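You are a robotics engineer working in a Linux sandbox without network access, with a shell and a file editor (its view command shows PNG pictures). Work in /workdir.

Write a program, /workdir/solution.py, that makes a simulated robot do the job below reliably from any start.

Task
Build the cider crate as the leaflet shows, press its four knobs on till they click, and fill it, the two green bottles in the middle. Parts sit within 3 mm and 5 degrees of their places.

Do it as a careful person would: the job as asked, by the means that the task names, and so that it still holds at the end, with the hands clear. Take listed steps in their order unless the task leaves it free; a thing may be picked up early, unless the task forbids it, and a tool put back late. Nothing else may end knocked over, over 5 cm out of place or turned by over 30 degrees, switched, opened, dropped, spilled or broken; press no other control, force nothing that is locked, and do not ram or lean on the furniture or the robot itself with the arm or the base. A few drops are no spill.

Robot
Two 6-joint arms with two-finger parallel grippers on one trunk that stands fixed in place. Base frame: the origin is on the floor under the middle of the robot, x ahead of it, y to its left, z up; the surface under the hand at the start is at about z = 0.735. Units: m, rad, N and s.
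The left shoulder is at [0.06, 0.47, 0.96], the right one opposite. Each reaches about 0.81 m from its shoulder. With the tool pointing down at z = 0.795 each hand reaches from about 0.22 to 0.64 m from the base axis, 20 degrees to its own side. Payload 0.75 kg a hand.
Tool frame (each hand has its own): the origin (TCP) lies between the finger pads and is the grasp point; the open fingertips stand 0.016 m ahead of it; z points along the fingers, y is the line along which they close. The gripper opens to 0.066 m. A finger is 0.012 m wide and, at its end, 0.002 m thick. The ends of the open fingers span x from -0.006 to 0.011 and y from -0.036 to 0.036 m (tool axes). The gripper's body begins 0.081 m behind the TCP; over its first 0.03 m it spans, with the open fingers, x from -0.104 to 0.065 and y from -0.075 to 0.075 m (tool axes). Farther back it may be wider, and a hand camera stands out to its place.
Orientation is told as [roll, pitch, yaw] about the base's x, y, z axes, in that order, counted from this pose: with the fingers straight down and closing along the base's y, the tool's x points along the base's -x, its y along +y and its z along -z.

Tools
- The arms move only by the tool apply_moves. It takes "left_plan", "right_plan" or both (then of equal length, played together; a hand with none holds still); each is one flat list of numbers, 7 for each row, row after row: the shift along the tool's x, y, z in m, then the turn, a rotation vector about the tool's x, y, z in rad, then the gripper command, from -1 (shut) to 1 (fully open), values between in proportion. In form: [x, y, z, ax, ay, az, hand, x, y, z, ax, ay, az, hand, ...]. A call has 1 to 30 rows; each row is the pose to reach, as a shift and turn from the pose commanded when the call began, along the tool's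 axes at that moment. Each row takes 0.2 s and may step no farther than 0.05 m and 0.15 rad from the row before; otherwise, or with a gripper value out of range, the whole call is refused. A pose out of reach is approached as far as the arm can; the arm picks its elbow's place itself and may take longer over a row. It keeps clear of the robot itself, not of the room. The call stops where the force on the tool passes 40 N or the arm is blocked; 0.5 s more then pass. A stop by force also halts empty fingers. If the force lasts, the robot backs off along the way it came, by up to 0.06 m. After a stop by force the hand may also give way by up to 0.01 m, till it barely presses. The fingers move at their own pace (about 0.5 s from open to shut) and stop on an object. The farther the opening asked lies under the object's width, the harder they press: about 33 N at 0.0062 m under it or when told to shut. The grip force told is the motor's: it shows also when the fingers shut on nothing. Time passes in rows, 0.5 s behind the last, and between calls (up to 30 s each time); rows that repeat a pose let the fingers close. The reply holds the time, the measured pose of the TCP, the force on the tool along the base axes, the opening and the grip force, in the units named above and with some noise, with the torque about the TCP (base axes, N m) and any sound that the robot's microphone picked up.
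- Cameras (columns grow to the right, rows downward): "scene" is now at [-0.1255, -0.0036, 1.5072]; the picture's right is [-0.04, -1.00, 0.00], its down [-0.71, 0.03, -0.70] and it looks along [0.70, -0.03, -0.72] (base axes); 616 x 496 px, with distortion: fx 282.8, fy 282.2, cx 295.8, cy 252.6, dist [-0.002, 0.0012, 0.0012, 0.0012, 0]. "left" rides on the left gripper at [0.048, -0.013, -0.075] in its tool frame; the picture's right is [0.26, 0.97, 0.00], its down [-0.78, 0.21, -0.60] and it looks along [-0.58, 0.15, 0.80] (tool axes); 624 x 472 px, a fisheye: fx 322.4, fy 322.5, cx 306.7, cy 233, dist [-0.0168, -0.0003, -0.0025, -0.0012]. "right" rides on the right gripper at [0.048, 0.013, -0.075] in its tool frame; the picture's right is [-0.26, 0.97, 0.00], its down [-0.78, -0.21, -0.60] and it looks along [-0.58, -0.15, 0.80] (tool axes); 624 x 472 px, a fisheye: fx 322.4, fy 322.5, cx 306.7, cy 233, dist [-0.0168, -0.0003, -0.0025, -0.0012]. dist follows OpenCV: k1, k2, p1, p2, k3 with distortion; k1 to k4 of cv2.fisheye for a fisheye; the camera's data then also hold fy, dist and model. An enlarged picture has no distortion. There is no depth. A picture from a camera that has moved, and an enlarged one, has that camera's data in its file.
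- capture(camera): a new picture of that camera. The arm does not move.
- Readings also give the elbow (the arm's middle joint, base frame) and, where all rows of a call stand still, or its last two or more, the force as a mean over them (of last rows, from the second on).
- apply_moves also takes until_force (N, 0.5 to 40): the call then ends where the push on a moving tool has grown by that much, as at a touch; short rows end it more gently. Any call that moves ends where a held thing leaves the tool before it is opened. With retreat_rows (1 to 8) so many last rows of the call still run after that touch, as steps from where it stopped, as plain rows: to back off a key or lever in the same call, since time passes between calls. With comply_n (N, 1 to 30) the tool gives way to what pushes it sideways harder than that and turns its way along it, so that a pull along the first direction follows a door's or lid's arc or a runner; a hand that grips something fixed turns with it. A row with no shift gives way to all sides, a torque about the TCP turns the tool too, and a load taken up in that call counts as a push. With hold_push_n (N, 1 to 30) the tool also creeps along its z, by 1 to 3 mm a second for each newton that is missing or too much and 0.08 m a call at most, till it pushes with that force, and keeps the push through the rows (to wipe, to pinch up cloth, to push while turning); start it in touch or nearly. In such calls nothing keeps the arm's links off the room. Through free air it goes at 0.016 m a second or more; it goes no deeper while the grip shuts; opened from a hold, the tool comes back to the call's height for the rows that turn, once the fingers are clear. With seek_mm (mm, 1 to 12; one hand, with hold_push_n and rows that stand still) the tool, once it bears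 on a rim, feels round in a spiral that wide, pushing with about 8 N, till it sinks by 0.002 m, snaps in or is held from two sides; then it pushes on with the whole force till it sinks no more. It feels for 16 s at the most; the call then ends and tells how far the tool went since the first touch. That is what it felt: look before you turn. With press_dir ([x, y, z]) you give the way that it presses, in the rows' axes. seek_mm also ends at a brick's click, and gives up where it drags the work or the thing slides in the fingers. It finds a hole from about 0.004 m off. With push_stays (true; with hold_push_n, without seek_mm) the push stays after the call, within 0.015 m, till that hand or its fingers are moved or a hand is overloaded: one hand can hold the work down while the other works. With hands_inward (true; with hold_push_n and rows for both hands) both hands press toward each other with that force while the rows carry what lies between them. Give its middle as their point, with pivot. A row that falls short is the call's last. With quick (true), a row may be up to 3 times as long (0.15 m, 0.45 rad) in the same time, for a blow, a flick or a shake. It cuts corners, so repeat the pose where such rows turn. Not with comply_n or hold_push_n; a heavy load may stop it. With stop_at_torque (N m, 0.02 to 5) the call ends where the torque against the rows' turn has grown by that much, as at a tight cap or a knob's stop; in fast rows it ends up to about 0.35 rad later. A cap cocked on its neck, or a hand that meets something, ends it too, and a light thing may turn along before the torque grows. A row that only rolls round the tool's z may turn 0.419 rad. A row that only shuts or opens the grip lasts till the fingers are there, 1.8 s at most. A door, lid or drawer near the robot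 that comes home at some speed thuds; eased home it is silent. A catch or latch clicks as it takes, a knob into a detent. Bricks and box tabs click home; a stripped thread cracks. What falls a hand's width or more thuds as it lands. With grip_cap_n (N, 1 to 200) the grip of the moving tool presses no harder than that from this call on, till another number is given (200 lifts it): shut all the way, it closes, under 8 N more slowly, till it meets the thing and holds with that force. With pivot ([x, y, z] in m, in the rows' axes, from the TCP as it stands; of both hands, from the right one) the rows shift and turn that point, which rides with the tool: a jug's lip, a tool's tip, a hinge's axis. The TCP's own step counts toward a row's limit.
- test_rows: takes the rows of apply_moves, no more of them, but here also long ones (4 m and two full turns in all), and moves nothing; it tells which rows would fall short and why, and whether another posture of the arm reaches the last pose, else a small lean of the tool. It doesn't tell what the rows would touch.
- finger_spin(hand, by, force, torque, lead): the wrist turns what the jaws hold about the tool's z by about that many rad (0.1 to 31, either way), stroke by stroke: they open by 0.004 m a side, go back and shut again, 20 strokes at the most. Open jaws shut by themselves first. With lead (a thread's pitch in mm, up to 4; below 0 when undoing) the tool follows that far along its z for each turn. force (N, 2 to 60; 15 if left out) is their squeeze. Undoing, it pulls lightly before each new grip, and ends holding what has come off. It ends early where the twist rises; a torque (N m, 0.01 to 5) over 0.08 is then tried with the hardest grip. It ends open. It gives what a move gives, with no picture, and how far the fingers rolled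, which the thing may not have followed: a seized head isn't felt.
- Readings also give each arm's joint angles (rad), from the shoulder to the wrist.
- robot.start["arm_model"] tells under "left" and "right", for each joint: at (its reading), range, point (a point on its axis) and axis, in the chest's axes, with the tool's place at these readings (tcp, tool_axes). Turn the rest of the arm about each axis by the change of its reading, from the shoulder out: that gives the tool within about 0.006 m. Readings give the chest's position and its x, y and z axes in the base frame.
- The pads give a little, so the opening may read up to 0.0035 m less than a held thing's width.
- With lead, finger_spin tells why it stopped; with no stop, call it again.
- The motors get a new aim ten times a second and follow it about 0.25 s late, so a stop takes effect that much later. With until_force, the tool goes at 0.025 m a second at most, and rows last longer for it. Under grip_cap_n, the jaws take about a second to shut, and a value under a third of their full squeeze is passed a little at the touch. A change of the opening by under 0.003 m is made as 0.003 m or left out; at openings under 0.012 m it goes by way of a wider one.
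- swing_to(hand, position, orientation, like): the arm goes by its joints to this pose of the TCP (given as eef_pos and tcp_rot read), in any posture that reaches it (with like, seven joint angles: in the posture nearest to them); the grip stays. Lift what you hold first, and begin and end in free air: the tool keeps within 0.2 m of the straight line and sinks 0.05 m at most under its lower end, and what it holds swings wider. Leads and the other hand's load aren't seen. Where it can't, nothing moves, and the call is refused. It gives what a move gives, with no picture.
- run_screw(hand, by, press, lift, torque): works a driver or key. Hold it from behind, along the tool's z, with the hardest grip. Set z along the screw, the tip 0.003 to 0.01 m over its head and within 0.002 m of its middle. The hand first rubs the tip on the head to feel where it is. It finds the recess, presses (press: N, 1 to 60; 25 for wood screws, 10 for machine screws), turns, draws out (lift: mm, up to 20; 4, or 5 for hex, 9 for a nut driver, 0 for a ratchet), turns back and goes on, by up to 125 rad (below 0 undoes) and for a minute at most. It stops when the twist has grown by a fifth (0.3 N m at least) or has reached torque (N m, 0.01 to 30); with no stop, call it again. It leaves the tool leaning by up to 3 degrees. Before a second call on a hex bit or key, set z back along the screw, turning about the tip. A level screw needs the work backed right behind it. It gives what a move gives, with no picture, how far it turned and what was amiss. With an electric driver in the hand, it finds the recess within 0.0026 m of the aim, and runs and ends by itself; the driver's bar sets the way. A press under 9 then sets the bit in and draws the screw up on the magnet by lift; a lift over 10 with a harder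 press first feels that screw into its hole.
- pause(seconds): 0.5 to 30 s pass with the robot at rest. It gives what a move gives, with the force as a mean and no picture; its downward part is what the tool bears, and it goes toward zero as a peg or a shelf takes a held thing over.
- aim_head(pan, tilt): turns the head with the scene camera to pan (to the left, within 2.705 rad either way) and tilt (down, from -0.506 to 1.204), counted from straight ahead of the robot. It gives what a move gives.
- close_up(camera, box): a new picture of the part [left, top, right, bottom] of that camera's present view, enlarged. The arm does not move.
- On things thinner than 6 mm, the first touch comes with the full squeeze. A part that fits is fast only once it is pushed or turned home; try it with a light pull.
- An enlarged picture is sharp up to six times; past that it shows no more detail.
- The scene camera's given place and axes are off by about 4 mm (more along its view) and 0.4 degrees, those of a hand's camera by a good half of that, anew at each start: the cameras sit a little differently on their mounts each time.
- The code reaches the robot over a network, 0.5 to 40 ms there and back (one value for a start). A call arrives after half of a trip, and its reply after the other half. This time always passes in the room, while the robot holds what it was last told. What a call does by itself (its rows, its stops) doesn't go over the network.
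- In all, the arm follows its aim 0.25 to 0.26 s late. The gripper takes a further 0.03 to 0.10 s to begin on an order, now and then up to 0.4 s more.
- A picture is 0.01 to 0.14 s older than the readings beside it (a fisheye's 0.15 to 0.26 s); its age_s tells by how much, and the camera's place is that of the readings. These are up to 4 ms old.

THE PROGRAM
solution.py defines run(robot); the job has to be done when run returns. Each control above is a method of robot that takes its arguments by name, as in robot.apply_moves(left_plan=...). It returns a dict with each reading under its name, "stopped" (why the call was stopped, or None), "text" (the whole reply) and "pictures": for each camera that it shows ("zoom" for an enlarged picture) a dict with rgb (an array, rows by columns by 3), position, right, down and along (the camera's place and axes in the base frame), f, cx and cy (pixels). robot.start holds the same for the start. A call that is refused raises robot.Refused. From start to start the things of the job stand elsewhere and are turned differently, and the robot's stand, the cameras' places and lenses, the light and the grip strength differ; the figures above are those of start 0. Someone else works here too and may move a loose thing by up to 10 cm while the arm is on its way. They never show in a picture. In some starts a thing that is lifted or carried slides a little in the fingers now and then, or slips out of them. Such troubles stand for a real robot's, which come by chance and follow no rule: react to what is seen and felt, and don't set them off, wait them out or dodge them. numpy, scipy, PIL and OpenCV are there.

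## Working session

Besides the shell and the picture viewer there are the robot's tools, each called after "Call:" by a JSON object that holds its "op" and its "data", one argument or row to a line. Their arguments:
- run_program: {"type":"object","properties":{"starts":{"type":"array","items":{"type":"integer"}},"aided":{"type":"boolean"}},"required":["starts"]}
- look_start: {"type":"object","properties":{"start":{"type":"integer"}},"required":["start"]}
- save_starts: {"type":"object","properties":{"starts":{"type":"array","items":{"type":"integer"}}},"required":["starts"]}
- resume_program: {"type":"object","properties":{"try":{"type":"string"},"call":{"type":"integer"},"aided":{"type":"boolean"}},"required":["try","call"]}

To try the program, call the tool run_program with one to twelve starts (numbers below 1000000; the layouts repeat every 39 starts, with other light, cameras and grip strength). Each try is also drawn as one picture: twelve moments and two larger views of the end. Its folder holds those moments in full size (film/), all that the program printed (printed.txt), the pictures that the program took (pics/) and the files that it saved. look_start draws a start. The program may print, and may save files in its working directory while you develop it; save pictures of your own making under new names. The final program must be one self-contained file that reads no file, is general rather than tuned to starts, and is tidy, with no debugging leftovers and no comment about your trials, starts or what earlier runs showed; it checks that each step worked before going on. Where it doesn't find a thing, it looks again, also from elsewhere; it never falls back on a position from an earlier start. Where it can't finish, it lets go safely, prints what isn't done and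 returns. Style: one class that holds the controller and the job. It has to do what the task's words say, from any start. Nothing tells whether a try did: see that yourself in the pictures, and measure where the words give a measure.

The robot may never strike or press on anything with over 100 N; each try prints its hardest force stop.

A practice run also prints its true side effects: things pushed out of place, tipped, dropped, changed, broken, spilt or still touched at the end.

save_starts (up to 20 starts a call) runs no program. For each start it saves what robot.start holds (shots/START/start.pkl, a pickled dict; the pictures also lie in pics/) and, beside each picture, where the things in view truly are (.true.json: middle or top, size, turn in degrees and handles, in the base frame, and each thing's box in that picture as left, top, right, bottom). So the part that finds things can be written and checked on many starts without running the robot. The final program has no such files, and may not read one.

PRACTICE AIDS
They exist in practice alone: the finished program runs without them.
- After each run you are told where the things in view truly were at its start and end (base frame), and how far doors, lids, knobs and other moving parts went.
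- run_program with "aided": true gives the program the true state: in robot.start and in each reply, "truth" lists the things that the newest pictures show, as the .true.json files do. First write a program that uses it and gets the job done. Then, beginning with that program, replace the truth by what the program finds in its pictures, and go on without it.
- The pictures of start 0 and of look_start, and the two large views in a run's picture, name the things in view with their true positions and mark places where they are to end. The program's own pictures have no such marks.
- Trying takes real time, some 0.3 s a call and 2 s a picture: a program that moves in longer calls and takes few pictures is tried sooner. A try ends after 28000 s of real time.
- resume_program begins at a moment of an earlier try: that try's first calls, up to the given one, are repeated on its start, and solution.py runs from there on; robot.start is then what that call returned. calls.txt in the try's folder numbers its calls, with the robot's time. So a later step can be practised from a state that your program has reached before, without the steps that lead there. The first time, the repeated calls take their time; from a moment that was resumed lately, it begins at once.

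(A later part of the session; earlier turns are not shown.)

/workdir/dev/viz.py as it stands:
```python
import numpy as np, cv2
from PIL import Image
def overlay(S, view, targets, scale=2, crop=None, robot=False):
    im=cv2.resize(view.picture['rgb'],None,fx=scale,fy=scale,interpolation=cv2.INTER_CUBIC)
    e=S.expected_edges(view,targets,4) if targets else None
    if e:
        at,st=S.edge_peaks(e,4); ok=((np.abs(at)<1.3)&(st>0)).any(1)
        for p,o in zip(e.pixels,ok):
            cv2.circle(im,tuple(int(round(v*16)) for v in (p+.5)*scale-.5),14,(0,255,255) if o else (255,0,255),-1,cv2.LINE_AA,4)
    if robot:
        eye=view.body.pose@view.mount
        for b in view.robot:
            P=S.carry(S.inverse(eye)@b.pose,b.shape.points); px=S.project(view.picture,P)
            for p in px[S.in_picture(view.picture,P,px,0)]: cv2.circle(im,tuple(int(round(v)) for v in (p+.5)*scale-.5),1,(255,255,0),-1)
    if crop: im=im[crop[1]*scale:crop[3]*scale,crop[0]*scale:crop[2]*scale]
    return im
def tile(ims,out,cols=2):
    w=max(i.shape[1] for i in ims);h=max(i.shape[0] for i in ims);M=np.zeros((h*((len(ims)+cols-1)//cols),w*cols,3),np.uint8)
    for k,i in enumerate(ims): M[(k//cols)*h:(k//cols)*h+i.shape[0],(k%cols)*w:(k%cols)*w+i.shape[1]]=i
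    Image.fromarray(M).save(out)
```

```bash
cd /workdir; sed -n 740,1011p src/p5_job.py
```

```text
        refit(fit, fit.views, self.with_riders(thing),
              [hand @ pose(axes=about(1, swing)) @ thing.seat for swing in (0, -0.12, 0.12, -0.24, 0.24)],
              lambda: [belief(arm.hand, 0.01 * IN_HAND), belief(arm.hand, SLIDING, thing)])
        thing.seat = inverse(hand) @ thing.pose
        self.update_links(arm)
        self.check(fit, bases)

    def set_down(self, way, base, target):
        """Measure the held thing over its target on the base, and ease it down; again if it sticks."""
        arm, thing = way.arm, way.thing
        entries = way.site.entries if way.site else []
        stops = [(way.rise - HOVER + height, slack) for height, slack in ((0.008, 0.002), (0.004, 0.001 if entries else 0.002))]
        height = stops[-1][0]
        while height > 0:
            close = any(-0.004 < height - entry < 0.013 for entry in entries)
            height = max(height - (0.003 if close else 0.01), -0.002)
            stops.append((height, None))
        if way.final and thing.kind == "bottle":        # nothing guides it in its cell
            stops = [stop for stop in stops if stop[0] > LANDING[0][0] + 0.002] + LANDING
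        for _ in range(4):
            self.measure_held(arm, [base] if way.site else [])
            if self.lower(arm, thing.seat, base.pose @ target, stops, thing.shape.high[0]) < 0.005:
                return
            self.move(arm, raised(base.pose @ target, way.rise) @ inverse(thing.seat))
        raise RuntimeError(f"a {thing.kind} does not go down")

    def touch(self, thing, spots, manner="bottle"):
        """Set the shut fingertips of the better placed hand on one of some spots of a thing.

        The hand is turned and leans as it may for gripping things of the kind named by manner.
        """
        (grips, costs), base, options = all_grips(manner), thing.carrier or thing, []
        tools = thing.pose @ pose(np.array(spots)[:, None, None], grips[..., :3, :3]) @ inverse(TIPS)
        maps = height_maps(self.things if thing is self.crate else self.others(thing))
        for arm in self.arms.values():
            turning = length((tools - arm.hand.pose)[..., :3, :].reshape(*tools.shape[:-2], -1))
            totals = self.effort(arm, KIT["knob"], raised(tools, 0.002), 2 * costs + 0.5 * turning, 0.0, 0.03, maps)
            options.append((totals.min(), arm, tools.reshape(-1, 4, 4)[totals.argmin()]))
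        cost, arm, tool = min(options, key=lambda option: option[0])
        if not np.isfinite(cost):
            raise RuntimeError(f"a {thing.kind} cannot be reached")
        spot = inverse(base.pose) @ tool @ TIPS
        self.park(self.other(arm))
        arm.grip = KIT["knob"].width + FINGER_ROOM
        self.travel(arm, raised(tool, 0.022))
        self.check(self.look(arm, [belief(base, 0.002 * ON_TABLE)], [base]), [base])
        arm.grip, self.snapped, self.fresh = 0.0, False, False
        self.lower(arm, TIPS, base.pose @ spot, [(0.011, 0.003), (0.006, 0.0015), (0.0, None)], 0.01)
        return arm

    def press(self, knob):
        """Push a knob with the fingertips, a little harder each time, till it snaps on."""
        arm = self.touch(knob, [(0, 0, KNOB_HEIGHT)])
        joints, start = arm.joints, arm.hand.pose
        with suppress(RuntimeError):
            for push in (8, 13, 18, 22, 26, 30, 34, 38)[:5 + self.setbacks]:
                if not self.snapped and length((arm.hand.pose - start)[:3, 3]) < 0.009:
                    self.follow(arm, [joints], free=False, push=push)
        sunk = (start - arm.hand.pose)[2, 3]
        self.move(arm, raised(start, 0.025))
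        knob.pressed = self.snapped
        if not knob.pressed:
            if sunk > 0.008 and self.setbacks > 1:
                self.forget(knob)
            raise RuntimeError("a knob does not click")
        self.succeed()

    def rub(self, arm, thing, shift):
        """Move the fingertips along while they bear on a thing, and see what has become of it."""
        self.follow(arm, [arm.joints], free=False, push=RUB_PUSH)
        path = sweep(arm, arm.hand.pose, shifted(arm.hand.pose, shift), 0.005)
        self.follow(arm, joints_for(arm, path), free=False, push=RUB_PUSH)
        thing.pose, self.station = shifted(thing.pose, 0.8 * shift), None
        self.move(arm, raised(arm.hand.pose, 0.025))
        self.survey()

    def roll_over(self, slat):
        """Lay a slat that stands on its edge flat, by the brink of its top."""
        x, y, z = slat.shape.high
        arm = self.touch(slat, list(product((-0.3 * x, 0, 0.3 * x), (0.004 - y, y - 0.004), [z])), slat.kind)
        side = np.sign((inverse(slat.pose) @ arm.hand.pose @ TIPS)[1, 3])
        self.rub(arm, slat, 0.025 * side * slat.pose[:3, 1])

    def drag(self, thing):
        """Draw the crate or a slat over the table, toward where it can be gripped."""
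        x, _, z = thing.shape.high
        arm = self.touch(thing, list(product((-0.06, 0, 0.06), (-0.078, 0.078), [FLOOR_TOP]) if thing is self.crate
                                     else product((-0.7 * x, 0, 0.7 * x), [0], [z])))
        headings = about(2, yaw_of(thing.pose) + np.arange(8) * np.pi / 4)[:, :, 0]
        shifts = np.concatenate([0.025 * headings, 0.055 * headings])
        places, ends = shifted(thing.pose, shifts), shifted(arm.hand.pose, shifts)
        maps, points = height_maps(self.others(thing)), carry(thing.pose, skin(thing.shape))
        swept = np.concatenate([points + share * shifts[:, None] for share in (0.5, 1)], 1)
        costs = (self.grip_costs(thing, places, maps).clip(0, 8) + crowding(maps, swept).clip(0, 6) +
                 20 * (read_map(self.table, swept).min(1) < 0.002) + strain(arm, ends, 0.0).clip(0, 20) +
                 crowding(maps, arm_points(arm, raised(ends, 0.002), 0.0)).clip(0, 20) +
                 20 * length(places[:, :2, 3] - (0.42, 0.7 * arm.shoulder[1])))
        self.rub(arm, thing, shifts[costs.argmin()])

    def arrived(self, way):
        """Enter in the model that a thing has come to the end of its way."""
        thing = way.thing
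        thing.moves += 1
        if way.site:
            thing.carrier, thing.site = self.crate, way.site.name if way.final or thing.pressed else None
            thing.seat = inverse(self.crate.pose) @ thing.pose
        ride_along(self.things)

    def inspect(self, way, base, target):
        """See that a thing that was let go is there, and tell its error as a share of what is allowed."""
        thing = way.thing
        beliefs = ([belief(thing, RESTING, base), belief(base, 0.002 * ON_TABLE)] if way.site else
                   [belief(thing, 0.003 * ON_TABLE)])
        fit = self.look(way.arm, beliefs, self.with_riders(self.crate) + [thing] if way.site else [thing])
        heights = np.array(() if thing.kind == "bottle" else (0, 0.012, 0.024))     # at which it may hang
        own = refit(fit, fit.views, self.with_riders(thing), raised(thing.pose, heights), lambda: [belief(thing, ASKEW)])
        if refuted(own, thing):
            if not way.site and thing is not self.crate:
                self.forget(thing)
            raise RuntimeError(f"a {thing.kind} is not where it was put")
        off = inverse(base.pose @ target) @ thing.pose
        angle = tilt_of(off) if thing.kind in ROUND else length(turn_of(off))
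        return max(length(off[:3, 3]) / SEATED[0], angle / SEATED[1]) * confirmed(own, thing)

    def straighten(self, way, target):
        """Grip a part in the crate once more, and set it right in its place."""
        self.grasp(way)
        self.lower(way.arm, way.thing.seat, self.crate.pose @ target, LANDING, way.thing.shape.high[0])
        self.release(way.arm, self.crate.pose @ target)

    def transfer(self, way):
        """Take a thing to its place in the crate, or to a spot on the table."""
        arm, thing = way.arm, way.thing
        base = self.crate if way.site else body_of(None, pose())
        target = inverse(base.pose) @ way.goal
        self.park(self.other(arm))
        if not arm.held:
            self.pick(way)
        self.travel(arm, raised(way.goal, max(way.rise, 0.025)) @ inverse(thing.seat))
        self.snapped = False
        self.set_down(way, base, target)
        self.release(arm, base.pose @ target)
        thing.pressed = self.snapped and thing.kind == "knob"
        if thing.kind != "knob" or not way.site:        # on its post, a knob's click is its check
            error = self.inspect(way, base, target)
            for _ in range(3):
                if way.final and error > 0.6:
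                    self.straighten(way, target)
                    error = self.inspect(way, base, target)
            way.final &= error < 1 or thing.moves > 3
            if way.final and thing.kind in SLAT_LENGTH:     # its posts hold it truer than it is seen
                thing.pose = base.pose @ target
        self.arrived(way)
        if way.final:
            self.succeed()

    def succeed(self):
        self.setbacks = 0
        for arm in self.arms.values():
            arm.failures = []

    def lodge(self, thing):
        """Enter in the model that a thing has been left in the crate, at the nearest site for its kind."""
        places = [self.crate.pose @ site.pose for site in self.free_sites() if site.kind == thing.kind]
        if places:
            place = min(places, key=lambda place: length((place - thing.pose)[:2, 3]))
            thing.pose = upright(*place[:3, 3], yaw_of(thing.pose))
            thing.carrier, thing.seat = self.crate, inverse(self.crate.pose) @ thing.pose

    def recover(self):
        """After trouble: let go of what is not held well, lift the hands clear and look anew."""
        for arm in self.arms.values():
            thing, arm.trims = arm.held, np.zeros((2, 6))
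            arm.failures.append(arm.hand.pose)
            if thing and arm.opening < 0.6 * KIT[thing.kind].width:
                thing.carrier, arm.held, arm.load = None, None, 0.0
                thing.pose = upright(*thing.pose[:2, 3], TABLE, yaw_of(thing.pose))
                ride_along(self.things)
            self.stay(arm)
            if not arm.held:
                self.set_grip(arm, max(arm.grip, arm.opening + FINGER_ROOM))
            if arm.held:
                self.lift(arm)
            elif arm.hand.pose[2, 3] < TABLE + 0.25:
                self.move(arm, within_reach(arm, raised(arm.hand.pose, 0.05), FARTHEST))
        for thing in self.parts():
            if not thing.carrier and self.over_crate(thing):
                self.lodge(thing)
        self.survey()
        self.station = None

    # ------------------------------------------------------------ the order of work

    def unpressed(self):
        return [knob for knob in self.all_of("knob") if knob.site and not knob.pressed]

    def out_of_reach(self, thing):
        """Whether the crate or a slat lies where no hand can grip it."""
        return (not thing.carrier and thing.kind in ("crate", *SLAT_LENGTH) and
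                self.grip_costs(thing, thing.pose[None], height_maps([]))[0] > 6)

    def advance(self):
        """Do the next single thing that the job needs."""
        self.look_around()
        if self.unpressed():
            self.press(self.unpressed()[0])
            return
        for thing in self.parts():
            if thing.on_edge or self.out_of_reach(thing):
                (self.roll_over if thing.on_edge else self.drag)(thing)
                return
        if self.must_move_on():
            self.choose_station(30)
        way = self.next_way()
        if not way:
            raise RuntimeError(f"there is no way to bring a {self.open_sites()[0].kind} to its place")
        self.transfer(way)

    def work(self):
        """Do the job, getting over troubles as they come. Returns what stopped it, if anything."""
        trouble = None
        for _ in range(PATIENCE):
            try:
                if trouble:
                    print("Looking anew:", trouble)
                    self.recover()
                    trouble = None
                elif any(arm.mount is None for arm in self.arms.values()):
                    self.start_up()
                elif self.open_sites():
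                    self.advance()
                else:
                    for arm in self.arms.values():
                        self.park(arm)
                    return None
            except Exception as error:
                trouble = error
                self.setbacks += 1
                if self.setbacks > 6:
                    break
        return trouble or "it takes too many moves"

    def let_go(self, arm):
        """Put down what a hand still holds: on a free spot or, failing that, where it is."""
        thing = arm.held
        self.station = self.crate.pose
        with suppress(Exception):
            self.transfer(self.best_way(self.ways_aside(thing)))
        if arm.held:
            stops = [(height, None) for height in np.arange(thing.pose[2, 3] - TABLE, -0.004, -0.004)]
            place = upright(*thing.pose[:2, 3], TABLE, yaw_of(thing.pose))
            self.lower(arm, thing.seat, place, stops, 0.03)
            self.release(arm, place)

    def run(self):
        """Do the job, or as much of it as can be done, and say how it ended."""
        trouble = self.work()
        if not trouble:
            print("The crate is built, its knobs have clicked and it is filled.")
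            return
        for arm in self.arms.values():
            with suppress(Exception):
                if arm.held:
                    self.let_go(arm)
                self.park(arm)
        left = [site.kind for site in self.open_sites()]
        print(f"Stopped: {trouble}. Knobs not pressed home: {len(self.unpressed())}. Not in place:",
              ", ".join(f"{left.count(kind)} x {kind}" for kind in dict.fromkeys(left)) or "nothing")


def run(robot):
    CrateBuilder(robot).run()
```

```bash
cd /workdir; cat src/p4_kit.py; cat src/p3_arms.py
```

```text
# ---------------------------------------------------------------- the kit and its leaflet

def part(count, width=0.0, weight=0.0, top=0.0, grip=0.0, offsets=(0,), leans=(0,), room=(0, 0)):
    """How many there are, and how to handle one.

    width: where it is gripped; weight: in N; top: its height; grip: the height that the
    fingertips reach down to; offsets along it and leans (degrees): the grips to choose from;
    room: half length and width of the patch that the hand needs round it.
    """
    return Record(**locals())


SLAT_LEANS = (0, 10, 20, 30, 40)
KIT = {
    "leaflet": part(1),
    "rack": part(1),
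    "crate": part(1, 0.006, 2.8, BOARD_TOP, 0.044, (0, -0.018, -0.03), (0, 12, 24, 35, 42, 48, 54)),
    "divider": part(2, 0.006, 0.2, DIVIDER_HEIGHT, 0.036, (-0.022, 0.022, -0.036, 0.036),
                    (0, 12, 24, 36), (0.07, 0.05)),
    "short": part(4, SLAT_WIDTH, 0.2, SLAT_HEIGHT, 0.004, (0, -0.03, 0.03, -0.042, 0.042),
                  SLAT_LEANS, (0.03, 0.06)),
    "long": part(4, SLAT_WIDTH, 0.3, SLAT_HEIGHT, 0.004, (0, -0.03, 0.03, -0.064, 0.064),
                 SLAT_LEANS, (0.03, 0.06)),
    "knob": part(4, 2 * KNOB_RADIUS, 0.1, KNOB_HEIGHT, 0.005, (0,), (0, 12, 24, 34, 42), (0.04, 0.04)),
    "bottle": part(6, 0.028, 3.9, BOTTLE_HEIGHT, 0.145, (0,), (0, 10, 20, 30, 38, 45, 52), (0.04, 0.04)),
}
FINGER_ROOM = 0.014                     # how much wider than a thing the fingers open round it
ELBOW_ROOM = 0.16                       # a bottle that is nearer to a thing may be in the hand's way
HOVER = 0.016                           # how high a thing waits above where it will first touch
WALL_TOP = FLOOR_TOP + 4 * SLAT_HEIGHT

# The leaflet's steps: kind, the height it rests at, the heights at which it meets its guides,
# and its places (x, y, yaw) in the crate.
SHORT_SIDES = [(x, 0, np.pi / 2) for x in (-POST_X, POST_X)]
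LONG_SIDES = [(0, y, 0) for y in (-POST_Y, POST_Y)]
STEPS = [
    ("divider", FLOOR_TOP, (BOARD_TOP, BOARD_TOP - 0.03), [(x, 0, np.pi / 2) for x in (-SLOT_X, SLOT_X)]),
    ("short", FLOOR_TOP, (POST_TOP,), SHORT_SIDES),
    ("long", FLOOR_TOP + SLAT_HEIGHT, (POST_TOP,), LONG_SIDES),
    ("short", FLOOR_TOP + 2 * SLAT_HEIGHT, (POST_TOP,), SHORT_SIDES),
    ("long", FLOOR_TOP + 3 * SLAT_HEIGHT, (POST_TOP,), LONG_SIDES),
    ("knob", WALL_TOP, (POST_TOP,), list(product((-POST_X, POST_X), (-POST_Y, POST_Y), (0,)))),
    ("bottle", FLOOR_TOP, (WALL_TOP,), list(product((-CELL_X, 0, CELL_X), (-CELL_Y, CELL_Y), (0,)))),
]
SITES = [Record(step=step, kind=kind, pose=upright(x, y, level, yaw), name=(step, x, y),
                entries=[rim - level for rim in rims],
                glass=("brown" if x else "green") if kind == "bottle" else None)
         for step, (kind, level, rims, places) in enumerate(STEPS) for x, y, yaw in places]

# What it costs, in the units of strain, to handle a thing once more.
HANDLING = {"crate": 4.0, "short": 2.0, "long": 2.0, "knob": 2.0, "bottle": 3.0}
HOPELESS = 100.0
HEAVY = 2.0                             # N


def grips_for(kind):
    """The tool poses, in a thing's own frame, at which it may be held, and what each costs."""
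    spec = KIT[kind]
    offset, lean = (grid.ravel() for grid in np.meshgrid(spec.offsets, np.radians(spec.leans)))
    tips = np.column_stack([offset, 0 * offset, spec.grip + 0.005 * np.sin(lean)])
    tools = tool_at(tips, 0.0, lean) @ pose((-0.0035, 0, -0.016))
    tools[:, 0, 3] += 0.011 * np.sin(lean)
    return tools, (10 + 15 * spec.weight) * np.abs(offset) + 1.5 * lean ** 2


def turns_of(kind):
    """The turns about its upright axis that leave a thing looking the same."""
    count = 24 if kind in ROUND else 2
    return upright(0, 0, 0, np.linspace(0, 2 * np.pi, count, endpoint=False))


def all_grips(kind):
    """The tool poses for every turn (rows) and grip (columns) of a thing, and the grips' costs."""
    grips, costs = grips_for(kind)
    return turns_of(kind)[:, None] @ grips, costs


def room_in_crate(kind, where, step):
    """For all grips on a thing in the crate, the cost of the hand's want of room at that step."""
    frame = upright(0.5, 0, TABLE)
    built = [body_of(SHAPES[site.glass or site.kind], frame @ site.pose) for site in SITES if site.step < step]
    hand = hand_skin(round(1000 * (KIT[kind].width + FINGER_ROOM)))
    maps = height_maps([body_of(SHAPES["crate"], frame), *built])
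    return crowding(maps, carry(frame @ where @ all_grips(kind)[0], hand))


def rough_effort(arm, kind, places, room, rise, tops=None):
    """The cost of holding a thing above many places (rows) in each grip, by reach and by tall things."""
    grips, costs = all_grips(kind)
    usable = np.isfinite(costs + room) & np.ones(grips.shape[:2], bool)
    tools = raised(places, rise)[:, None] @ grips[usable]
    costs = (np.broadcast_to(costs + room, usable.shape)[usable] + stretch(arm, tools, KIT[kind].weight) +
             (np.maximum(0.34 - length(wrist_of(arm, tools)), 0) / 0.05) ** 2)
    if tops is not None:
        palms = carry(tools, [(-0.02, 0, -0.1)])[..., 0, :]
        low = (tops < palms[..., 2].min(initial=np.inf) - rise - 0.04).astype(np.uint8)
        costs[CELL * read_map(cv2.distanceTransform(low, cv2.DIST_L2, 5), palms) < 0.095] = np.inf
    result = np.full((len(places), *usable.shape), np.inf)
    result[:, usable] = costs
    return result.min(1)


def alike(a, b, distance):
    """Whether two poses of the crate are much the same, either way round."""
    return length((a - b)[:3, 3]) < distance and abs(wrap(yaw_of(a) - yaw_of(b), np.pi)) < 9 * distance


def footprint(form, frames, half=None):
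    """Middles, axes and half sizes of a shape's outline on the table, or of a patch round it."""
    half = (form.high - form.low)[:2] / 2 if half is None else np.array(half)
    return carry(frames, [form.middle])[..., 0, :2], frames[..., :2, :2], half + 0.006


def overlap(many, one):
    (middles, axes, half), (middle, other_axes, other_half) = many, one
    gap, mixed = middles - middle, np.abs(axes.swapaxes(-1, -2) @ other_axes)
    return ((np.abs(np.einsum("...i,...ij->...j", gap, axes)) < half + mixed @ other_half).all(-1) &
            (np.abs(gap @ other_axes) < other_half + half @ mixed).all(-1))


def in_the_way(thing, frames, other):
    """At which of the frames a thing would overlap another, or leave no room to grip either."""
    mine = footprint(thing.shape, frames), footprint(thing.shape, frames, KIT[thing.kind].room)
    theirs = footprint(other.shape, other.pose), footprint(other.shape, other.pose, KIT[other.kind].room)
    return overlap(mine[0], theirs[0]) | overlap(mine[1], theirs[0]) | overlap(mine[0], theirs[1])


def spots_on(table, form, spacing, headings):
    """A grid of poses at which a shape stands wholly on the table, and its middle well inside."""
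    grid = np.meshgrid(np.arange(0.24, 0.6, spacing), np.arange(-0.7, 0.7, spacing),
                       np.arange(headings) * np.pi / headings)
    frames = upright(grid[0].ravel(), grid[1].ravel(), TABLE, grid[2].ravel())
    corners = carry(frames, np.where(CORNERS, form.high, form.low))
    return frames[(read_map(table, corners).min(-1) > 0.004) & (read_map(table, frames[:, :3, 3]) > 0.04)]


# ---------------------------------------------------------------- arms

UPPER_ARM, FOREARM, HAND, CRANK = 0.3059, 0.300, 0.1997, 0.1957
FULL_OPENING = 0.066
FARTHEST = 0.592                        # from shoulder to wrist
EASY_BURDEN, TOP_BURDEN = 10.0, 10.7    # N m; past the second the shoulder's motor cannot lift
JOINT_LOW = np.array([-2.0, -1.6, 0.3, -2.4, 0.22, -2.9])
JOINT_HIGH = np.array([2.0, 1.2, 2.7, 2.4, 2.1, 2.9])
STIFFNESS = np.array([43.0, 265.0, 227.0, 10.4, 37.0, 10.4])        # N m per rad

# The robot's platform under its arms, the gap that the robot keeps to it, and the hand's corners.
PLATFORM, SHYNESS = np.array(list(product((0, 0.16), (-0.7, 0.7), [0.82]))), 0.02
KNUCKLES = np.array([(x, side * y, z) for side in (-1, 1) for x, y, z in (
    (-0.024, 0.075, -0.081), (0.030, 0.075, -0.081), (0.066, 0.030, -0.066), (-0.106, 0.028, -0.081))])

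# An arm's errors: six joint offsets, a shift of its base, a lasting offset of the tool, and a
# passing one that holds only near the posture and load at which it was seen.
ERROR_SPREAD = np.array([0.02, 0.025, 0.03, 0.05, 0.05, 0.05] + [0.005] * 3 +
                        [0.003] * 3 + [0.03] * 3 + [0.0012] * 3 + [0.005] * 3)
PASSING = slice(15, 21)


def link_poses(arm, joints):
    """Poses of upper arm, forearm and tool, as the joint readings have them."""
    q = np.moveaxis(joints, -1, 0)
    swing = about(2, q[0])
    upper, fore = swing @ about(1, q[1] + CRANK), swing @ about(1, q[1] + q[2])
    tool = fore @ about(2, q[3]) @ about(1, q[4]) @ about(2, q[5])
    elbow = arm.shoulder + UPPER_ARM * upper[..., 2]
    return (pose(arm.shoulder, upper), pose(elbow, fore),
            pose(elbow + FOREARM * fore[..., 2] + HAND * tool[..., 2], tool))


def wrist_of(arm, tools):
    return tools[..., :3, 3] - HAND * tools[..., :3, 2] - arm.shoulder


def joints_of(arm, tools):
    """The joint readings at which the tool reads these poses; the arm stretches if out of reach."""
    x, y, z = np.moveaxis(wrist_of(arm, tools), -1, 0)
    square = x * x + y * y + z * z
    bend = np.arccos(np.clip((square - UPPER_ARM ** 2 - FOREARM ** 2) / (2 * UPPER_ARM * FOREARM), -1, 1))
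    lean = (np.arctan2(np.hypot(x, y), z) -
            np.arctan2(FOREARM * np.sin(bend), UPPER_ARM + FOREARM * np.cos(bend)))
    swing = np.arctan2(y, x)
    m = (about(2, swing) @ about(1, lean + bend)).swapaxes(-1, -2) @ tools[..., :3, :3]
    return np.stack([swing, lean - CRANK, bend + CRANK, np.arctan2(m[..., 1, 2], m[..., 0, 2]),
                     np.arccos(np.clip(m[..., 2, 2], -1, 1)),
                     np.arctan2(m[..., 2, 1], -m[..., 2, 0])], -1)


def true_tool(arm, joints, errors):
    tool = link_poses(arm, joints + errors[:6])[2]
    return shifted(tool, errors[6:9]) @ untwist(errors[9:15] + errors[PASSING])


def joints_for(arm, tools):
    """The joint readings at which the tool truly has these poses, as far as its errors are known."""
    errors = arm.errors
    tools = shifted(tools, -errors[6:9]) @ inverse(untwist(errors[9:15] + errors[PASSING]))
    return joints_of(arm, tools) - errors[:6]


def error_slopes(arm):
    """How the tool's true pose, along its own axes, depends on the arm's errors."""
    back = inverse(true_tool(arm, arm.joints, arm.errors))
    return np.array([twist(back @ true_tool(arm, arm.joints, arm.errors + 1e-6 * change))
                     for change in np.eye(len(arm.errors))]).T / 1e-6


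def joint_lag(arm, joints, headings, load):
    """How far the aim must lead the joints to bear gravity, friction and a load (N, downward)."""
    _, fore, tool = link_poses(arm, joints)
    nudged = link_poses(arm, joints[:, None] + 1e-6 * np.eye(6))[2]
    lever = (nudged[..., 2, 3] - tool[:, None, 2, 3]) / 1e-6
    hand_out = -lever[:, 2] - FOREARM * length(fore[:, :2, 2])
    outer = -lever[:, 2] - 0.7 * hand_out
    whole = lever[:, 2] - lever[:, 1] + 0.55 * outer + 0.035 * hand_out
    sag = lever * (0, 0, 0, 0.029, 0.018, 0)
    sag[:, 1], sag[:, 2] = -0.042 * whole - 0.004, 0.022 - 0.105 * outer
    friction = np.tile((0.0017, 0.006, 0.006, 0.0027, 0.0032, 0.0025), (len(joints), 1))
    friction[:, 1] += 0.020 * whole + 0.4 * abs(load * lever[:, 1]) / STIFFNESS[1] * (load > 0)
    return sag + headings * friction + load * lever / STIFFNESS


def gentle_joints(arm, frame, goal, span):
    """Joint readings that bring a frame on the tool close to its goal, sparing stiff joints.

    Turning the shoulder or elbow back through its friction jolts the hand, so the wrist makes
    up for them where a little height and tilt are the only price. span weighs the heading.
    """
    joints = joints_for(arm, goal @ inverse(frame))
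    nearby = [true_tool(arm, joints + 1e-6 * change, arm.errors) @ frame for change in np.eye(6)]
    slopes = np.array([(*(near - goal)[:3, 3], *turn_of(near @ inverse(goal))) for near in nearby])
    slopes = (slopes * (1, 1, 0.4, 0.06, 0.06, span)).T / 1e-6
    options = []
    for shoulder, elbow in product((False, True), repeat=2):
        still = np.array([False, shoulder, elbow, False, False, False])
        change = still * (arm.joints - joints)
        change[~still] = np.linalg.lstsq(slopes[:, ~still], -slopes @ change, rcond=None)[0]
        reversing = (joints + change - arm.joints) * arm.headings < -1e-6
        jolt = reversing[1:3] @ (0.001, 0.0005) + 0.02 * np.abs(joints + change - arm.joints)[1:3].sum()
        options.append((length(slopes @ change) + jolt, joints + change))
    return min(options, key=lambda option: option[0])[1]


def burden(arm, tools, load):
    """The moment on the shoulder, from the arm's own weight and from a load in N."""
    wrist = wrist_of(arm, tools)
    out = length(wrist[..., :2])
    bend = np.arccos(np.minimum(length(wrist) / (UPPER_ARM + FOREARM), 1))
    elbow = UPPER_ARM * np.sin(np.arctan2(out, wrist[..., 2]) - bend)
    tip = out + HAND * (tools[..., :2, 2] * wrist[..., :2]).sum(-1) / out
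    return 8.47 * elbow + 7.52 * out + (3.92 + load) * tip - 0.11


def stretch(arm, tools, load):
    """The cost of reaching so far with a load: 0 when easy, infinite when it is too much."""
    away, moment = length(wrist_of(arm, tools)), burden(arm, tools, load)
    cost = (np.maximum(away - 0.55, 0) / 0.024) ** 2 + (np.maximum(moment - EASY_BURDEN, 0) / 0.4) ** 2
    return np.where((away < FARTHEST) & (moment < TOP_BURDEN), cost, np.inf)


def strain(arm, tools, load):
    """How awkward tool poses are for an arm: by reach, by the joints' ranges and by the platform."""
    joints = joints_for(arm, tools)
    slack = np.minimum(joints - JOINT_LOW, JOINT_HIGH - joints) / (0.3, 0.2, 0.3, 1.3, 0.35, 1.2)
    gap, near = np.ones(slack.shape[:-1]), tools[..., 0, 3] < 0.36
    corners = carry(link_poses(arm, joints[near])[2], KNUCKLES) - PLATFORM.max(0) - SHYNESS
    gap[near] = corners.max(-1).min(-1) / 0.015
    slack = np.concatenate([slack, gap[..., None]], -1)
    cost = (np.clip(1 - slack, 0, None) ** 2).sum(-1) + stretch(arm, tools, load)
    return np.where((slack.min(-1) < 0) | (joints[..., 2] < CRANK + 0.4), np.inf, cost)


def tool_at(place, yaw, lean=0.0):
    """A tool pose whose fingers lean from straight down toward the heading yaw."""
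    return pose(place, about(2, yaw) @ about(1, -np.asarray(lean)) @ DOWN)


def sweep(arm, start, end, step):
    """Tool poses from one pose to another, by the way round that the wrist can roll."""
    bearings = [np.arctan2(*wrist_of(arm, tool)[1::-1]) for tool in (start, end)]
    rolls = [wrap(yaw_of(tool) - bearing) for tool, bearing in zip((start, end), bearings)]
    spin = rolls[1] + bearings[1] - rolls[0] - bearings[0]
    rest = turn_of(start[:3, :3].T @ about(2, -spin) @ end[:3, :3])
    shift = end[:3, 3] - start[:3, 3]
    count = int(np.ceil(max(length(shift), 0.22 * np.hypot(spin, length(rest)), 1e-6) / step))
    share = np.arange(1, count + 1)[:, None] / count
    return pose(start[:3, 3] + share * shift,
                about(2, share[:, 0] * spin) @ start[:3, :3] @ turn(share * rest))


def within_reach(arm, tools, reach):
    """The poses, drawn in level toward the shoulder wherever the wrist would be too far out."""
    wrist = wrist_of(arm, tools)
    allowed = np.sqrt(np.maximum(reach ** 2 - wrist[..., 2] ** 2, 0.01))
    excess = np.maximum(length(wrist[..., :2]) - allowed, 0)
    return shifted(tools, -excess[..., None] * unit(wrist * (1, 1, 0)))


def within_strength(arm, tools, load):
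    """The poses, drawn in level toward the shoulder wherever it could not lift the load."""
    too_much = burden(arm, tools, load) > TOP_BURDEN - 0.02
    for _ in range(3):
        excess = too_much * (burden(arm, tools, load) - TOP_BURDEN + 0.3) / 25
        tools = shifted(tools, -excess[..., None] * unit(wrist_of(arm, tools) * (1, 1, 0)))
    return tools


def slowed(arm, joints):
    """Rows of joint readings, with more put in wherever a burdened shoulder has to rise."""
    rows = [arm.joints]
    for row in joints:
        step = row - rows[-1]
        spare = TOP_BURDEN + 0.2 - burden(arm, link_poses(arm, rows[-1])[2], arm.load)
        count = 1 + int(max(-step[1], 0) / max(0.02 * spare, 0.005))
        rows += [row - step * k / count for k in reversed(range(count))]
    return np.array(rows[1:])


# ---------------------------------------------------------------- room to move

MARGINS = np.array([0.0, 0.002, 0.004, 0.008, 0.014, 0.022])
CROWDING = np.array([np.inf, 3.0, 1.5, 0.7, 0.3, 0.1, 0.0])     # cost by the number of margins kept


def solids(form):
    """Point sets whose hulls together cover a shape; cones come in slices."""
    angle = np.linspace(0, 2 * np.pi, 12, endpoint=False)
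    circle = 1.02 * np.column_stack([np.cos(angle), np.sin(angle), 0 * angle])
    result = []
    for corners in form.corners:
        lower, upper = corners[0::2], corners[1::2]
        count = 1 + int(length((upper - lower)[:, :2]).max() / 0.01)
        result += [np.vstack([lower + (upper - lower) * (k + j) / count for j in (0, 1)])
                   for k in range(count)]
    for x, y, z0, z1, r0, r1 in form.cones[:, :6]:
        count = 1 + int(min(abs(r1 - r0), z1 - z0) / 0.004)
        rims = [(x, y, z0 + (z1 - z0) * k / count) + (r0 + (r1 - r0) * k / count) * circle
                for k in range(count + 1)]
        result += [np.vstack(pair) for pair in zip(rims, rims[1:])]
    return result


def height_maps(bodies):
    """For each of the margins, the height below which a point comes too near to a body or the robot."""
    top = np.zeros(MAP_SIZE, np.float32)
    pieces = [PLATFORM] + [carry(body.pose, solid) for body in bodies for solid in solids(body.shape)]
    for piece in sorted(pieces, key=lambda points: points[:, 2].max()):
        cells = np.rint(16 * (piece[:, 1::-1] - MAP_CORNER[::-1]) / CELL).astype(np.int32)
        cv2.fillConvexPoly(top, cv2.convexHull(cells), piece[:, 2].max(), shift=4)
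    maps = [np.maximum(top, np.float32(TABLE - 0.001))]
    for margin, more in zip(MARGINS[1:], np.diff(MARGINS)):
        radius = round(more / CELL)
        disc = np.hypot(*np.indices((2 * radius + 1,) * 2) - radius) < radius + 0.3
        top = cv2.dilate(top, disc.astype(np.uint8))
        maps.append(np.maximum(top + np.float32(0.3 * margin), maps[0]))
    return np.array(maps)


def read_map(maps, points):
    cells = np.rint((points[..., :2] - MAP_CORNER) / CELL).astype(int)
    return maps[..., cells[..., 0].clip(0, MAP_SIZE[0] - 1), cells[..., 1].clip(0, MAP_SIZE[1] - 1)]


def crowding(maps, points):
    """Cost of how near each set of points comes to the bodies: infinite where it touches one."""
    return CROWDING[(points[..., 2] > read_map(maps, points)).all(-1).sum(0)]


def skin(form, spacing=0.012):
    """Points all over a shape's surface, close enough that no post can pass between them."""
    points = [form.points[::2]]
    for corners, face in product(form.corners, BLOCK_FACES):
        a, b, c, d = corners[face]
        u, v = (np.linspace(0, 1, 2 + int(length(side) / spacing))[:, None] for side in (b - a, c - a))
        near, far = a + u * (b - a), c + u * (d - c)
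        points.append((near + v[:, None] * (far - near)).reshape(-1, 3))
    points = np.concatenate(points)
    return points[np.unique(np.rint(points / (spacing / 2)), axis=0, return_index=True)[1]]


@lru_cache(maxsize=None)
def hand_skin(opening_mm):
    """Points on the hand, and across the root of the fingers, where no post can enter."""
    root = shape([block((-0.02, -0.02, -0.062), (0.026, 0.02, -0.06), METAL)])
    return np.vstack([skin(hand_shape(opening_mm)), skin(root)])


def arm_points(arm, tools, opening):
    """Points of the hand and along the forearm's underside, for each pose of the tool."""
    fore = link_poses(arm, joints_for(arm, tools) + arm.errors[:6])[1]
    under = [(0.036, y, z) for y in (-0.025, 0, 0.025) for z in np.linspace(0.1, FOREARM + 0.03, 12)]
    return np.concatenate([carry(tools, hand_skin(round(1000 * opening))), carry(fore, under)], -2)
```

```bash
cd /workdir; cat dev/t16.py; cat dev/t10.py; cat dev/t12.py; cat dev/x3.py; cat dev/dbg.py
```

```text
"path of a bottle's base through a straighten, by the readings (radial, tangential, up; tilt)"
import sys,pickle,glob,re,numpy as np
sys.path[:0]=['/workdir/dev']; from sol import *
np.set_printoptions(precision=0,suppress=True,linewidth=200)
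def moves(d):
    f=open(d+'/moves.pkl','rb'); out={}
    while True:
        try: m=pickle.load(f); out[m['n']]=m
        except EOFError: return out
for d in sorted(sum([glob.glob(a) for a in sys.argv[1:]],[])):
    L=open(d+'/log.txt').read().split('\n'); M=moves(d); st=None
    for l in L:
        if 'STRAIGHTEN' in l: st=[]
        if ' lower ' in l and st is not None: st.append(int(re.search(r'\[(\d+)',l)[1]))
        m=re.search(r'\[(\d+).*INSPECT bottle ([\d.]+) \[([^\]]*)\]',l)
        if m and st:
            n=int(m[1]); before,pics=pickle.load(open(d+'/look_%04d.pkl'%n,'rb')); things,arms,head,crate,name,beliefs=pickle.loads(before)
            t=beliefs[0].body; arm=arms[name]; goal=t.pose; me=goal[:2,:2]@np.array(m[3].split(),float)[:2]
            u=unit(goal[:2,3]-arm.shoulder[:2]); R=np.array([u,[-u[1],u[0]]]); out=[]
            for k in range(st[0]+1,st[1]+2):
                p=true_tool(arm,M[k]['q'],arm.errors)@t.seat; out.append('%.0f,%.0f,%.0f'%(*(1e3*R@(p-goal)[:2,3]),1e3*(p-goal)[2,3]))
            T=true_tool(arm,M[st[0]]['q'],arm.errors)
            print(d[-3:],n,name[0],'lean %.0f az %.0f M %.1f'%(180-np.degrees(tilt_of(t.seat)),np.degrees(wrap(yaw_of(T)-np.arctan2(u[1],u[0]))),burden(arm,T,3.9)),' '.join(out).replace('-0','0'),'=> %.1f,%.1f'%tuple(R@me)); st=None
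"bottles: measured error at each inspection against the truth"
import sys,pickle,glob,re,numpy as np
E=[]
for d in sorted(glob.glob(sys.argv[1])):
    L=open(d+'/log.txt').read().split('\n'); out=[]; way=None
    for l in L:
        if ' WAY ' in l: way=l
        m=re.search(r'\[(\d+).*INSPECT bottle ([\d.]+) \[([^\]]*)\]',l)
        if m and 'RELAY' not in way:
            n=int(m[1]); site=eval(re.search(r'\(6,[^)]*\)',way)[0])
            try: T=pickle.load(open(d+'/truth_%04d.pkl'%n,'rb'))
            except Exception: continue
            c=[t for t in T if t['name']=='crate floor']
            if not c: continue
            c=c[0]; goal=[float(x) for x in re.findall(r'\(([^)]*yaw[^)]*)\)',way)[1].replace('yaw','').replace('tilt','').split()]
            a=np.radians(c['yaw']); R=np.array([[np.cos(a),-np.sin(a)],[np.sin(a),np.cos(a)]])
            B=[t for t in T if 'bottle' in t['name'] and np.hypot(t['centre'][0]-goal[0],t['centre'][1]-goal[1])<.025]
            if not B: continue
            x,y=1e3*np.subtract(B[0]['centre'],c['centre'])[:2]@R; e=np.array([x-68*round(x/68),y-34*np.sign(y)])@R.T
            g=np.radians(goal[3]); me=np.array([[np.cos(g),-np.sin(g)],[np.sin(g),np.cos(g)]])@np.array(m[3].split(),float)[:2]
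            out.append('%d:%.1f/%.1f(%.1f)'%(n,np.hypot(*me),np.hypot(*e),np.hypot(*(me-e)))); E.append((np.hypot(*me),np.hypot(*e),np.hypot(*(me-e)),float(m[2])))
    print(d[-8:],' '.join(out))
E=np.array(E); print(len(E),np.sqrt((E**2).mean(0)),(E[:,3]==0).sum())
"bottles: where the readings had the base at the last steps, against where it was found"
import sys,pickle,glob,re,numpy as np
sys.path[:0]=['/workdir/dev']; from sol import *
np.set_printoptions(precision=1,suppress=True,linewidth=200)
def moves(d):
    f=open(d+'/moves.pkl','rb'); out={}
    while True:
        try: m=pickle.load(f); out[m['n']]=m
        except EOFError: return out
E=[]
for d in sorted(glob.glob(sys.argv[1])):
    L=open(d+'/log.txt').read().split('\n'); way=None; M=moves(d); st=False
    for l in L:
        if ' WAY ' in l: way=l; st=False
        if 'STRAIGHTEN' in l: st=True
        if ' lower ' in l: low=int(re.search(r'\[(\d+)',l)[1])
        m=re.search(r'\[(\d+).*INSPECT bottle ([\d.]+) \[([^\]]*)\]',l)
        if m and '(6,' in way:
            n=int(m[1])
            before,pics=pickle.load(open(d+'/look_%04d.pkl'%n,'rb')); things,arms,head,crate,name,beliefs=pickle.loads(before)
            t=beliefs[0].body; arm=arms[name]; goal=t.pose
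            me=goal[:2,:2]@np.array(m[3].split(),float)[:2]
            u=unit(goal[:2,3]-arm.shoulder[:2]); R=np.array([u,[-u[1],u[0]]])
            P=[true_tool(arm,M[k]['q'],arm.errors)@t.seat for k in (low-2,low-1,low,low+1)]
            e=[1e3*np.append(R@(p-goal)[:2,3],(p-goal)[2,3]) for p in P]
            tilt=1e3*R@P[2][:2,2]
            if length(me)<5: E.append((st,*(R@me),*e[1],*e[2],*e[3],*tilt,M[low]['F'][2],180-np.degrees(tilt_of(t.seat))))
E=np.array(E)
for st in (0,1):
    k=E[:,0]==st; X=E[k]; print('straighten' if st else 'first',k.sum()); print(' measured,prev(3),last(3),relaxed(3),tilt(2),Fz,lean\n mean',X[:,1:].mean(0),'\n sd  ',X[:,1:].std(0))
    for name,c in (('prev',3),('last',6),('relaxed',9)): print('  ',name,'resid sd',(X[:,1:3]-X[:,c:c+2]).std(0),'mean',(X[:,1:3]-X[:,c:c+2]).mean(0))
    A=np.column_stack([X[:,3],X[:,6],X[:,12],X[:,15],np.ones(len(X))]); w=np.linalg.lstsq(A,X[:,1],rcond=None)[0]; print('   radial fit',np.round(w,2).tolist(),(A@w-X[:,1]).std())
    A=np.column_stack([X[:,4],X[:,7],X[:,13],np.ones(len(X))]); w=np.linalg.lstsq(A,X[:,2],rcond=None)[0]; print('   tang fit',np.round(w,2).tolist(),(A@w-X[:,2]).std())
RESUME = None
def run(robot):
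    b=Debug(robot)
    try:
        if RESUME: b.load('/workdir/runs/'+RESUME)
        b.run()
        b.keep()
    except Exception: print(traceback.format_exc()[-700:])
    finally: b.end()
import os, pickle, sys, time, traceback
sys.path.insert(0, '/workdir/dev')
import viz
np.set_printoptions(precision=1, suppress=True, linewidth=200)
S = Record(**globals())
LOG = open('log.txt', 'w', buffering=1)
MOVES = open('moves.pkl', 'wb')
def sc(r, t): return '%d/%d %.2f' % (np.trace(r.found[id(t)]), np.trace(r.expected[id(t)]), agreement(r, t))
def mm(a): return np.round(1e3*np.asarray(a), 1)
def where(T): return '(%.4f %.4f %.4f yaw %.1f tilt %.1f)' % (*T[:3,3], np.degrees(yaw_of(T)), np.degrees(min(tilt_of(T), np.pi-tilt_of(T))))
class Spy:
    def __init__(s, r): s.r = r; s.start = r.start; s.Refused = r.Refused; s.n = 0; s.last = r.start; s.spent = 0; s.truth = []
    def __getattr__(s, name):
        def f(**k):
            s.n += 1; t = time.time(); out = getattr(s.r, name)(**k); s.spent += time.time() - t
            if 'time' in out: s.last = out
            if out.get('truth') and name in ('capture', 'close_up'): s.truth += out['truth']['things'] if isinstance(out['truth'], dict) else out['truth']
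            if out.get('stopped'): print('   !! call', s.n, name, 'STOPPED', out['stopped'], file=LOG)
            for line in out.get('text', '').split('\n'):
                if any(w in line.lower() for w in ('sound', 'heard', 'microphone', 'click', 'thud')): print('   ~~ call', s.n, line, [k for k in out if not k.startswith(('left', 'right'))], file=LOG)
            return out
        return f
class Debug(CrateBuilder):
    def __init__(s, robot): super().__init__(Spy(robot)); s.t0 = time.time()
    def say(s, *a): print('[%d %.0fs]' % (s.robot.n, s.robot.last['time']), *a, file=LOG)
    def send(s, arm, commands, **options):
        q = arm.joints; r = super().send(arm, commands, **options)
        pickle.dump(dict(n=s.robot.n, arm=arm.name, q0=q, q=arm.joints, aims=joints_of(arm, np.array(commands)), F=arm.force, T=r[arm.name+'_torque'], load=arm.load, stopped=r['stopped'], opening=arm.opening, grip=r[arm.name+'_gripper_force']), MOVES); MOVES.flush()
        return r
    def follow(s, arm, joints, free=True, push=0.0):
        r = super().follow(arm, joints, free, push); T = true_tool(arm, np.array(joints[-1]), arm.errors)
        s.say('     ', arm.name[0], len(joints), 'rows' if free else 'ROWS', 'z %.1f' % (1e3*(arm.hand.pose[2,3]-TABLE)), 'miss', mm(arm.hand.pose[:3,3]-T[:3,3]), mm(turn_of(arm.hand.pose @ inverse(T))), 'F', arm.force, 'open %.1f' % (1e3*arm.opening), *(['push', push] if push else []))
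        return r
    def lower(s, arm, frame, goal, stops, span):
        n = s.robot.n; h = super().lower(arm, frame, goal, stops, span); here = arm.hand.pose @ frame
        s.say('    lower', s.robot.n - n, 'calls, ends', mm((here-goal)[:3,3]), mm(turn_of(here @ inverse(goal))))
        return h
    def look(s, arm, beliefs=(), scene=()):
        h = arm.hand.pose; bodies = [x for x in s.parts() if any(x is b.body or x is b.base for b in beliefs)]; old = [b.pose for b in bodies]
        before = pickle.dumps((s.things, s.arms, s.head, s.crate, arm.name, beliefs)); s.robot.truth = []; r = super().look(arm, beliefs, scene)
        if s.robot.truth: pickle.dump(s.robot.truth, open('truth_%04d.pkl' % s.robot.n, 'wb'))
        pickle.dump((before, [v.picture for v in r.views]), open('look_%04d.pkl' % s.robot.n, 'wb'))
        bad = [t.kind + ' ' + sc(r, t) for t in s.parts() if refuted(r, t)]
        s.say('    look', arm.name[0], 'hand', mm(arm.hand.pose[:3,3]-h[:3,3]), mm(turn_of(arm.hand.pose @ inverse(h))), sc(r, arm.hand),
              'all %d/%d' % (np.trace(sum(r.found.values())), np.trace(sum(r.expected.values()))), *(['REFUTED', bad] if bad else []))
        for b, o in zip(bodies, old):
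            s.say('         ', b.kind, mm((b.pose-o)[:3,3]), mm(turn_of(b.pose @ inverse(o))), 'sd', mm(np.sqrt(np.diag(r.scatter[id(b)]))[:3]), sc(r, b))
        viz.tile([viz.overlay(S, v, s.parts() + [arm.hand], 1) for v in r.views], 'look_%04d.jpg' % s.robot.n, len(r.views))
        return r
    def transfer(s, way):
        s.say('WAY', way.arm.name, way.thing.kind, way.site.name if way.site else '-', '' if way.final else 'RELAY', 'cost %.1f lean %.0f' % (way.cost, 180-np.degrees(tilt_of(way.grip))), where(way.thing.pose), where(way.goal))
        super().transfer(way)
        if way.site: s.say('PLACED', way.thing.kind, way.final)
    def inspect(s, way, base, target):
        r = super().inspect(way, base, target); e = inverse(base.pose @ target) @ way.thing.pose
        s.say('INSPECT', way.thing.kind, '%.2f' % r, mm(e[:3,3]), np.degrees(turn_of(e))); return r
    def straighten(s, way, target): s.say('STRAIGHTEN'); super().straighten(way, target)
    def rub(s, arm, t, shift):
        p = t.pose; s.say('DRAG', t.kind, t.on_edge, where(p), mm(shift)); super().rub(arm, t, shift); s.say('DRAGGED', t.on_edge, where(t.pose), any(t is o for o in s.things))
    def press(s, knob):
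        s.say('PRESS', knob.site)
        try: super().press(knob)
        finally: s.say('PRESSED', s.snapped)
    def rehearse(s, st, p, lim):
        t = time.time(); r = super().rehearse(st, p, lim); s.scores.append('%s%.0f' % ('P' * int(p), r)); return r
    def choose_station(s, n):
        s.scores = []; r = super().choose_station(n)
        if n > 8: s.say('STATION', 'passing' * int(s.passing), where(s.station), '%.1f' % r, len(s.scores), ' '.join(s.scores[:6]))
        return r
    def recover(s):
        try: super().recover()
        except Exception as e: s.say('TROUBLE in recover', repr(e)); raise
    def table_views(s):
        before = pickle.dumps((s.things, s.arms, s.head, s.crate)); v = super().table_views()
        pickle.dump((before, [x.picture for x in v]), open('table_%04d.pkl' % s.robot.n, 'wb')); return v
    def keep(s): pickle.dump({k: v for k, v in vars(s).items() if k != 'robot' and not callable(v)}, open('state_%04d.pkl' % s.robot.n, 'wb'))
    def advance(s):
        s.keep()
        try: super().advance()
        except Exception as e: s.say('TROUBLE', repr(e), '' if isinstance(e, RuntimeError) else traceback.format_exc()); raise
    def load(s, f):
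        vars(s).update(pickle.load(open(f, 'rb'))); s.robot.n = int(f[-8:-4]); s.t0 = time.time()
        s.room = {site.name: room_in_crate(site.kind, site.pose, site.step) for site in SITES}
        for t in s.things: t.on_edge = getattr(t, 'on_edge', False); t.shape = SHAPES[(t.glass or t.kind) + ' on edge' * t.on_edge]
        for a in s.arms.values(): a.failures = getattr(a, 'failures', [])
        ride_along(s.things)
    def survey(s):
        old = list(s.things); P = [t.pose for t in old]
        try: super().survey()
        finally: s.say('SURVEY head', mm(twist(inverse(s.head_belief.expected) @ s.head.pose)), 'new', [(t.kind, where(t.pose)) for t in s.things if t.kind != 'rack' and not any(t is o for o in old)] if old else len(s.things), 'gone', [(o.kind, where(p)) for o, p in zip(old, P) if o.kind != 'rack' and not any(t is o for t in s.things)],
                       'moved', [(o.kind, mm((o.pose-p)[:2,3]).tolist()) for o, p in zip(old, P) if length((o.pose-p)[:2,3]) > .003 and not o.carrier], 'missing', s.missing())
    def end(s):
        print(*['  %s %s %s %s' % (t.kind, t.glass or '', t.site or '', where(t.pose)) for t in s.things], sep='\n', file=open('things.txt', 'w'))
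        print('real %.0f s, in calls %.0f s; open sites %d' % (time.time()-s.t0, s.robot.spent, len(s.open_sites())))
```

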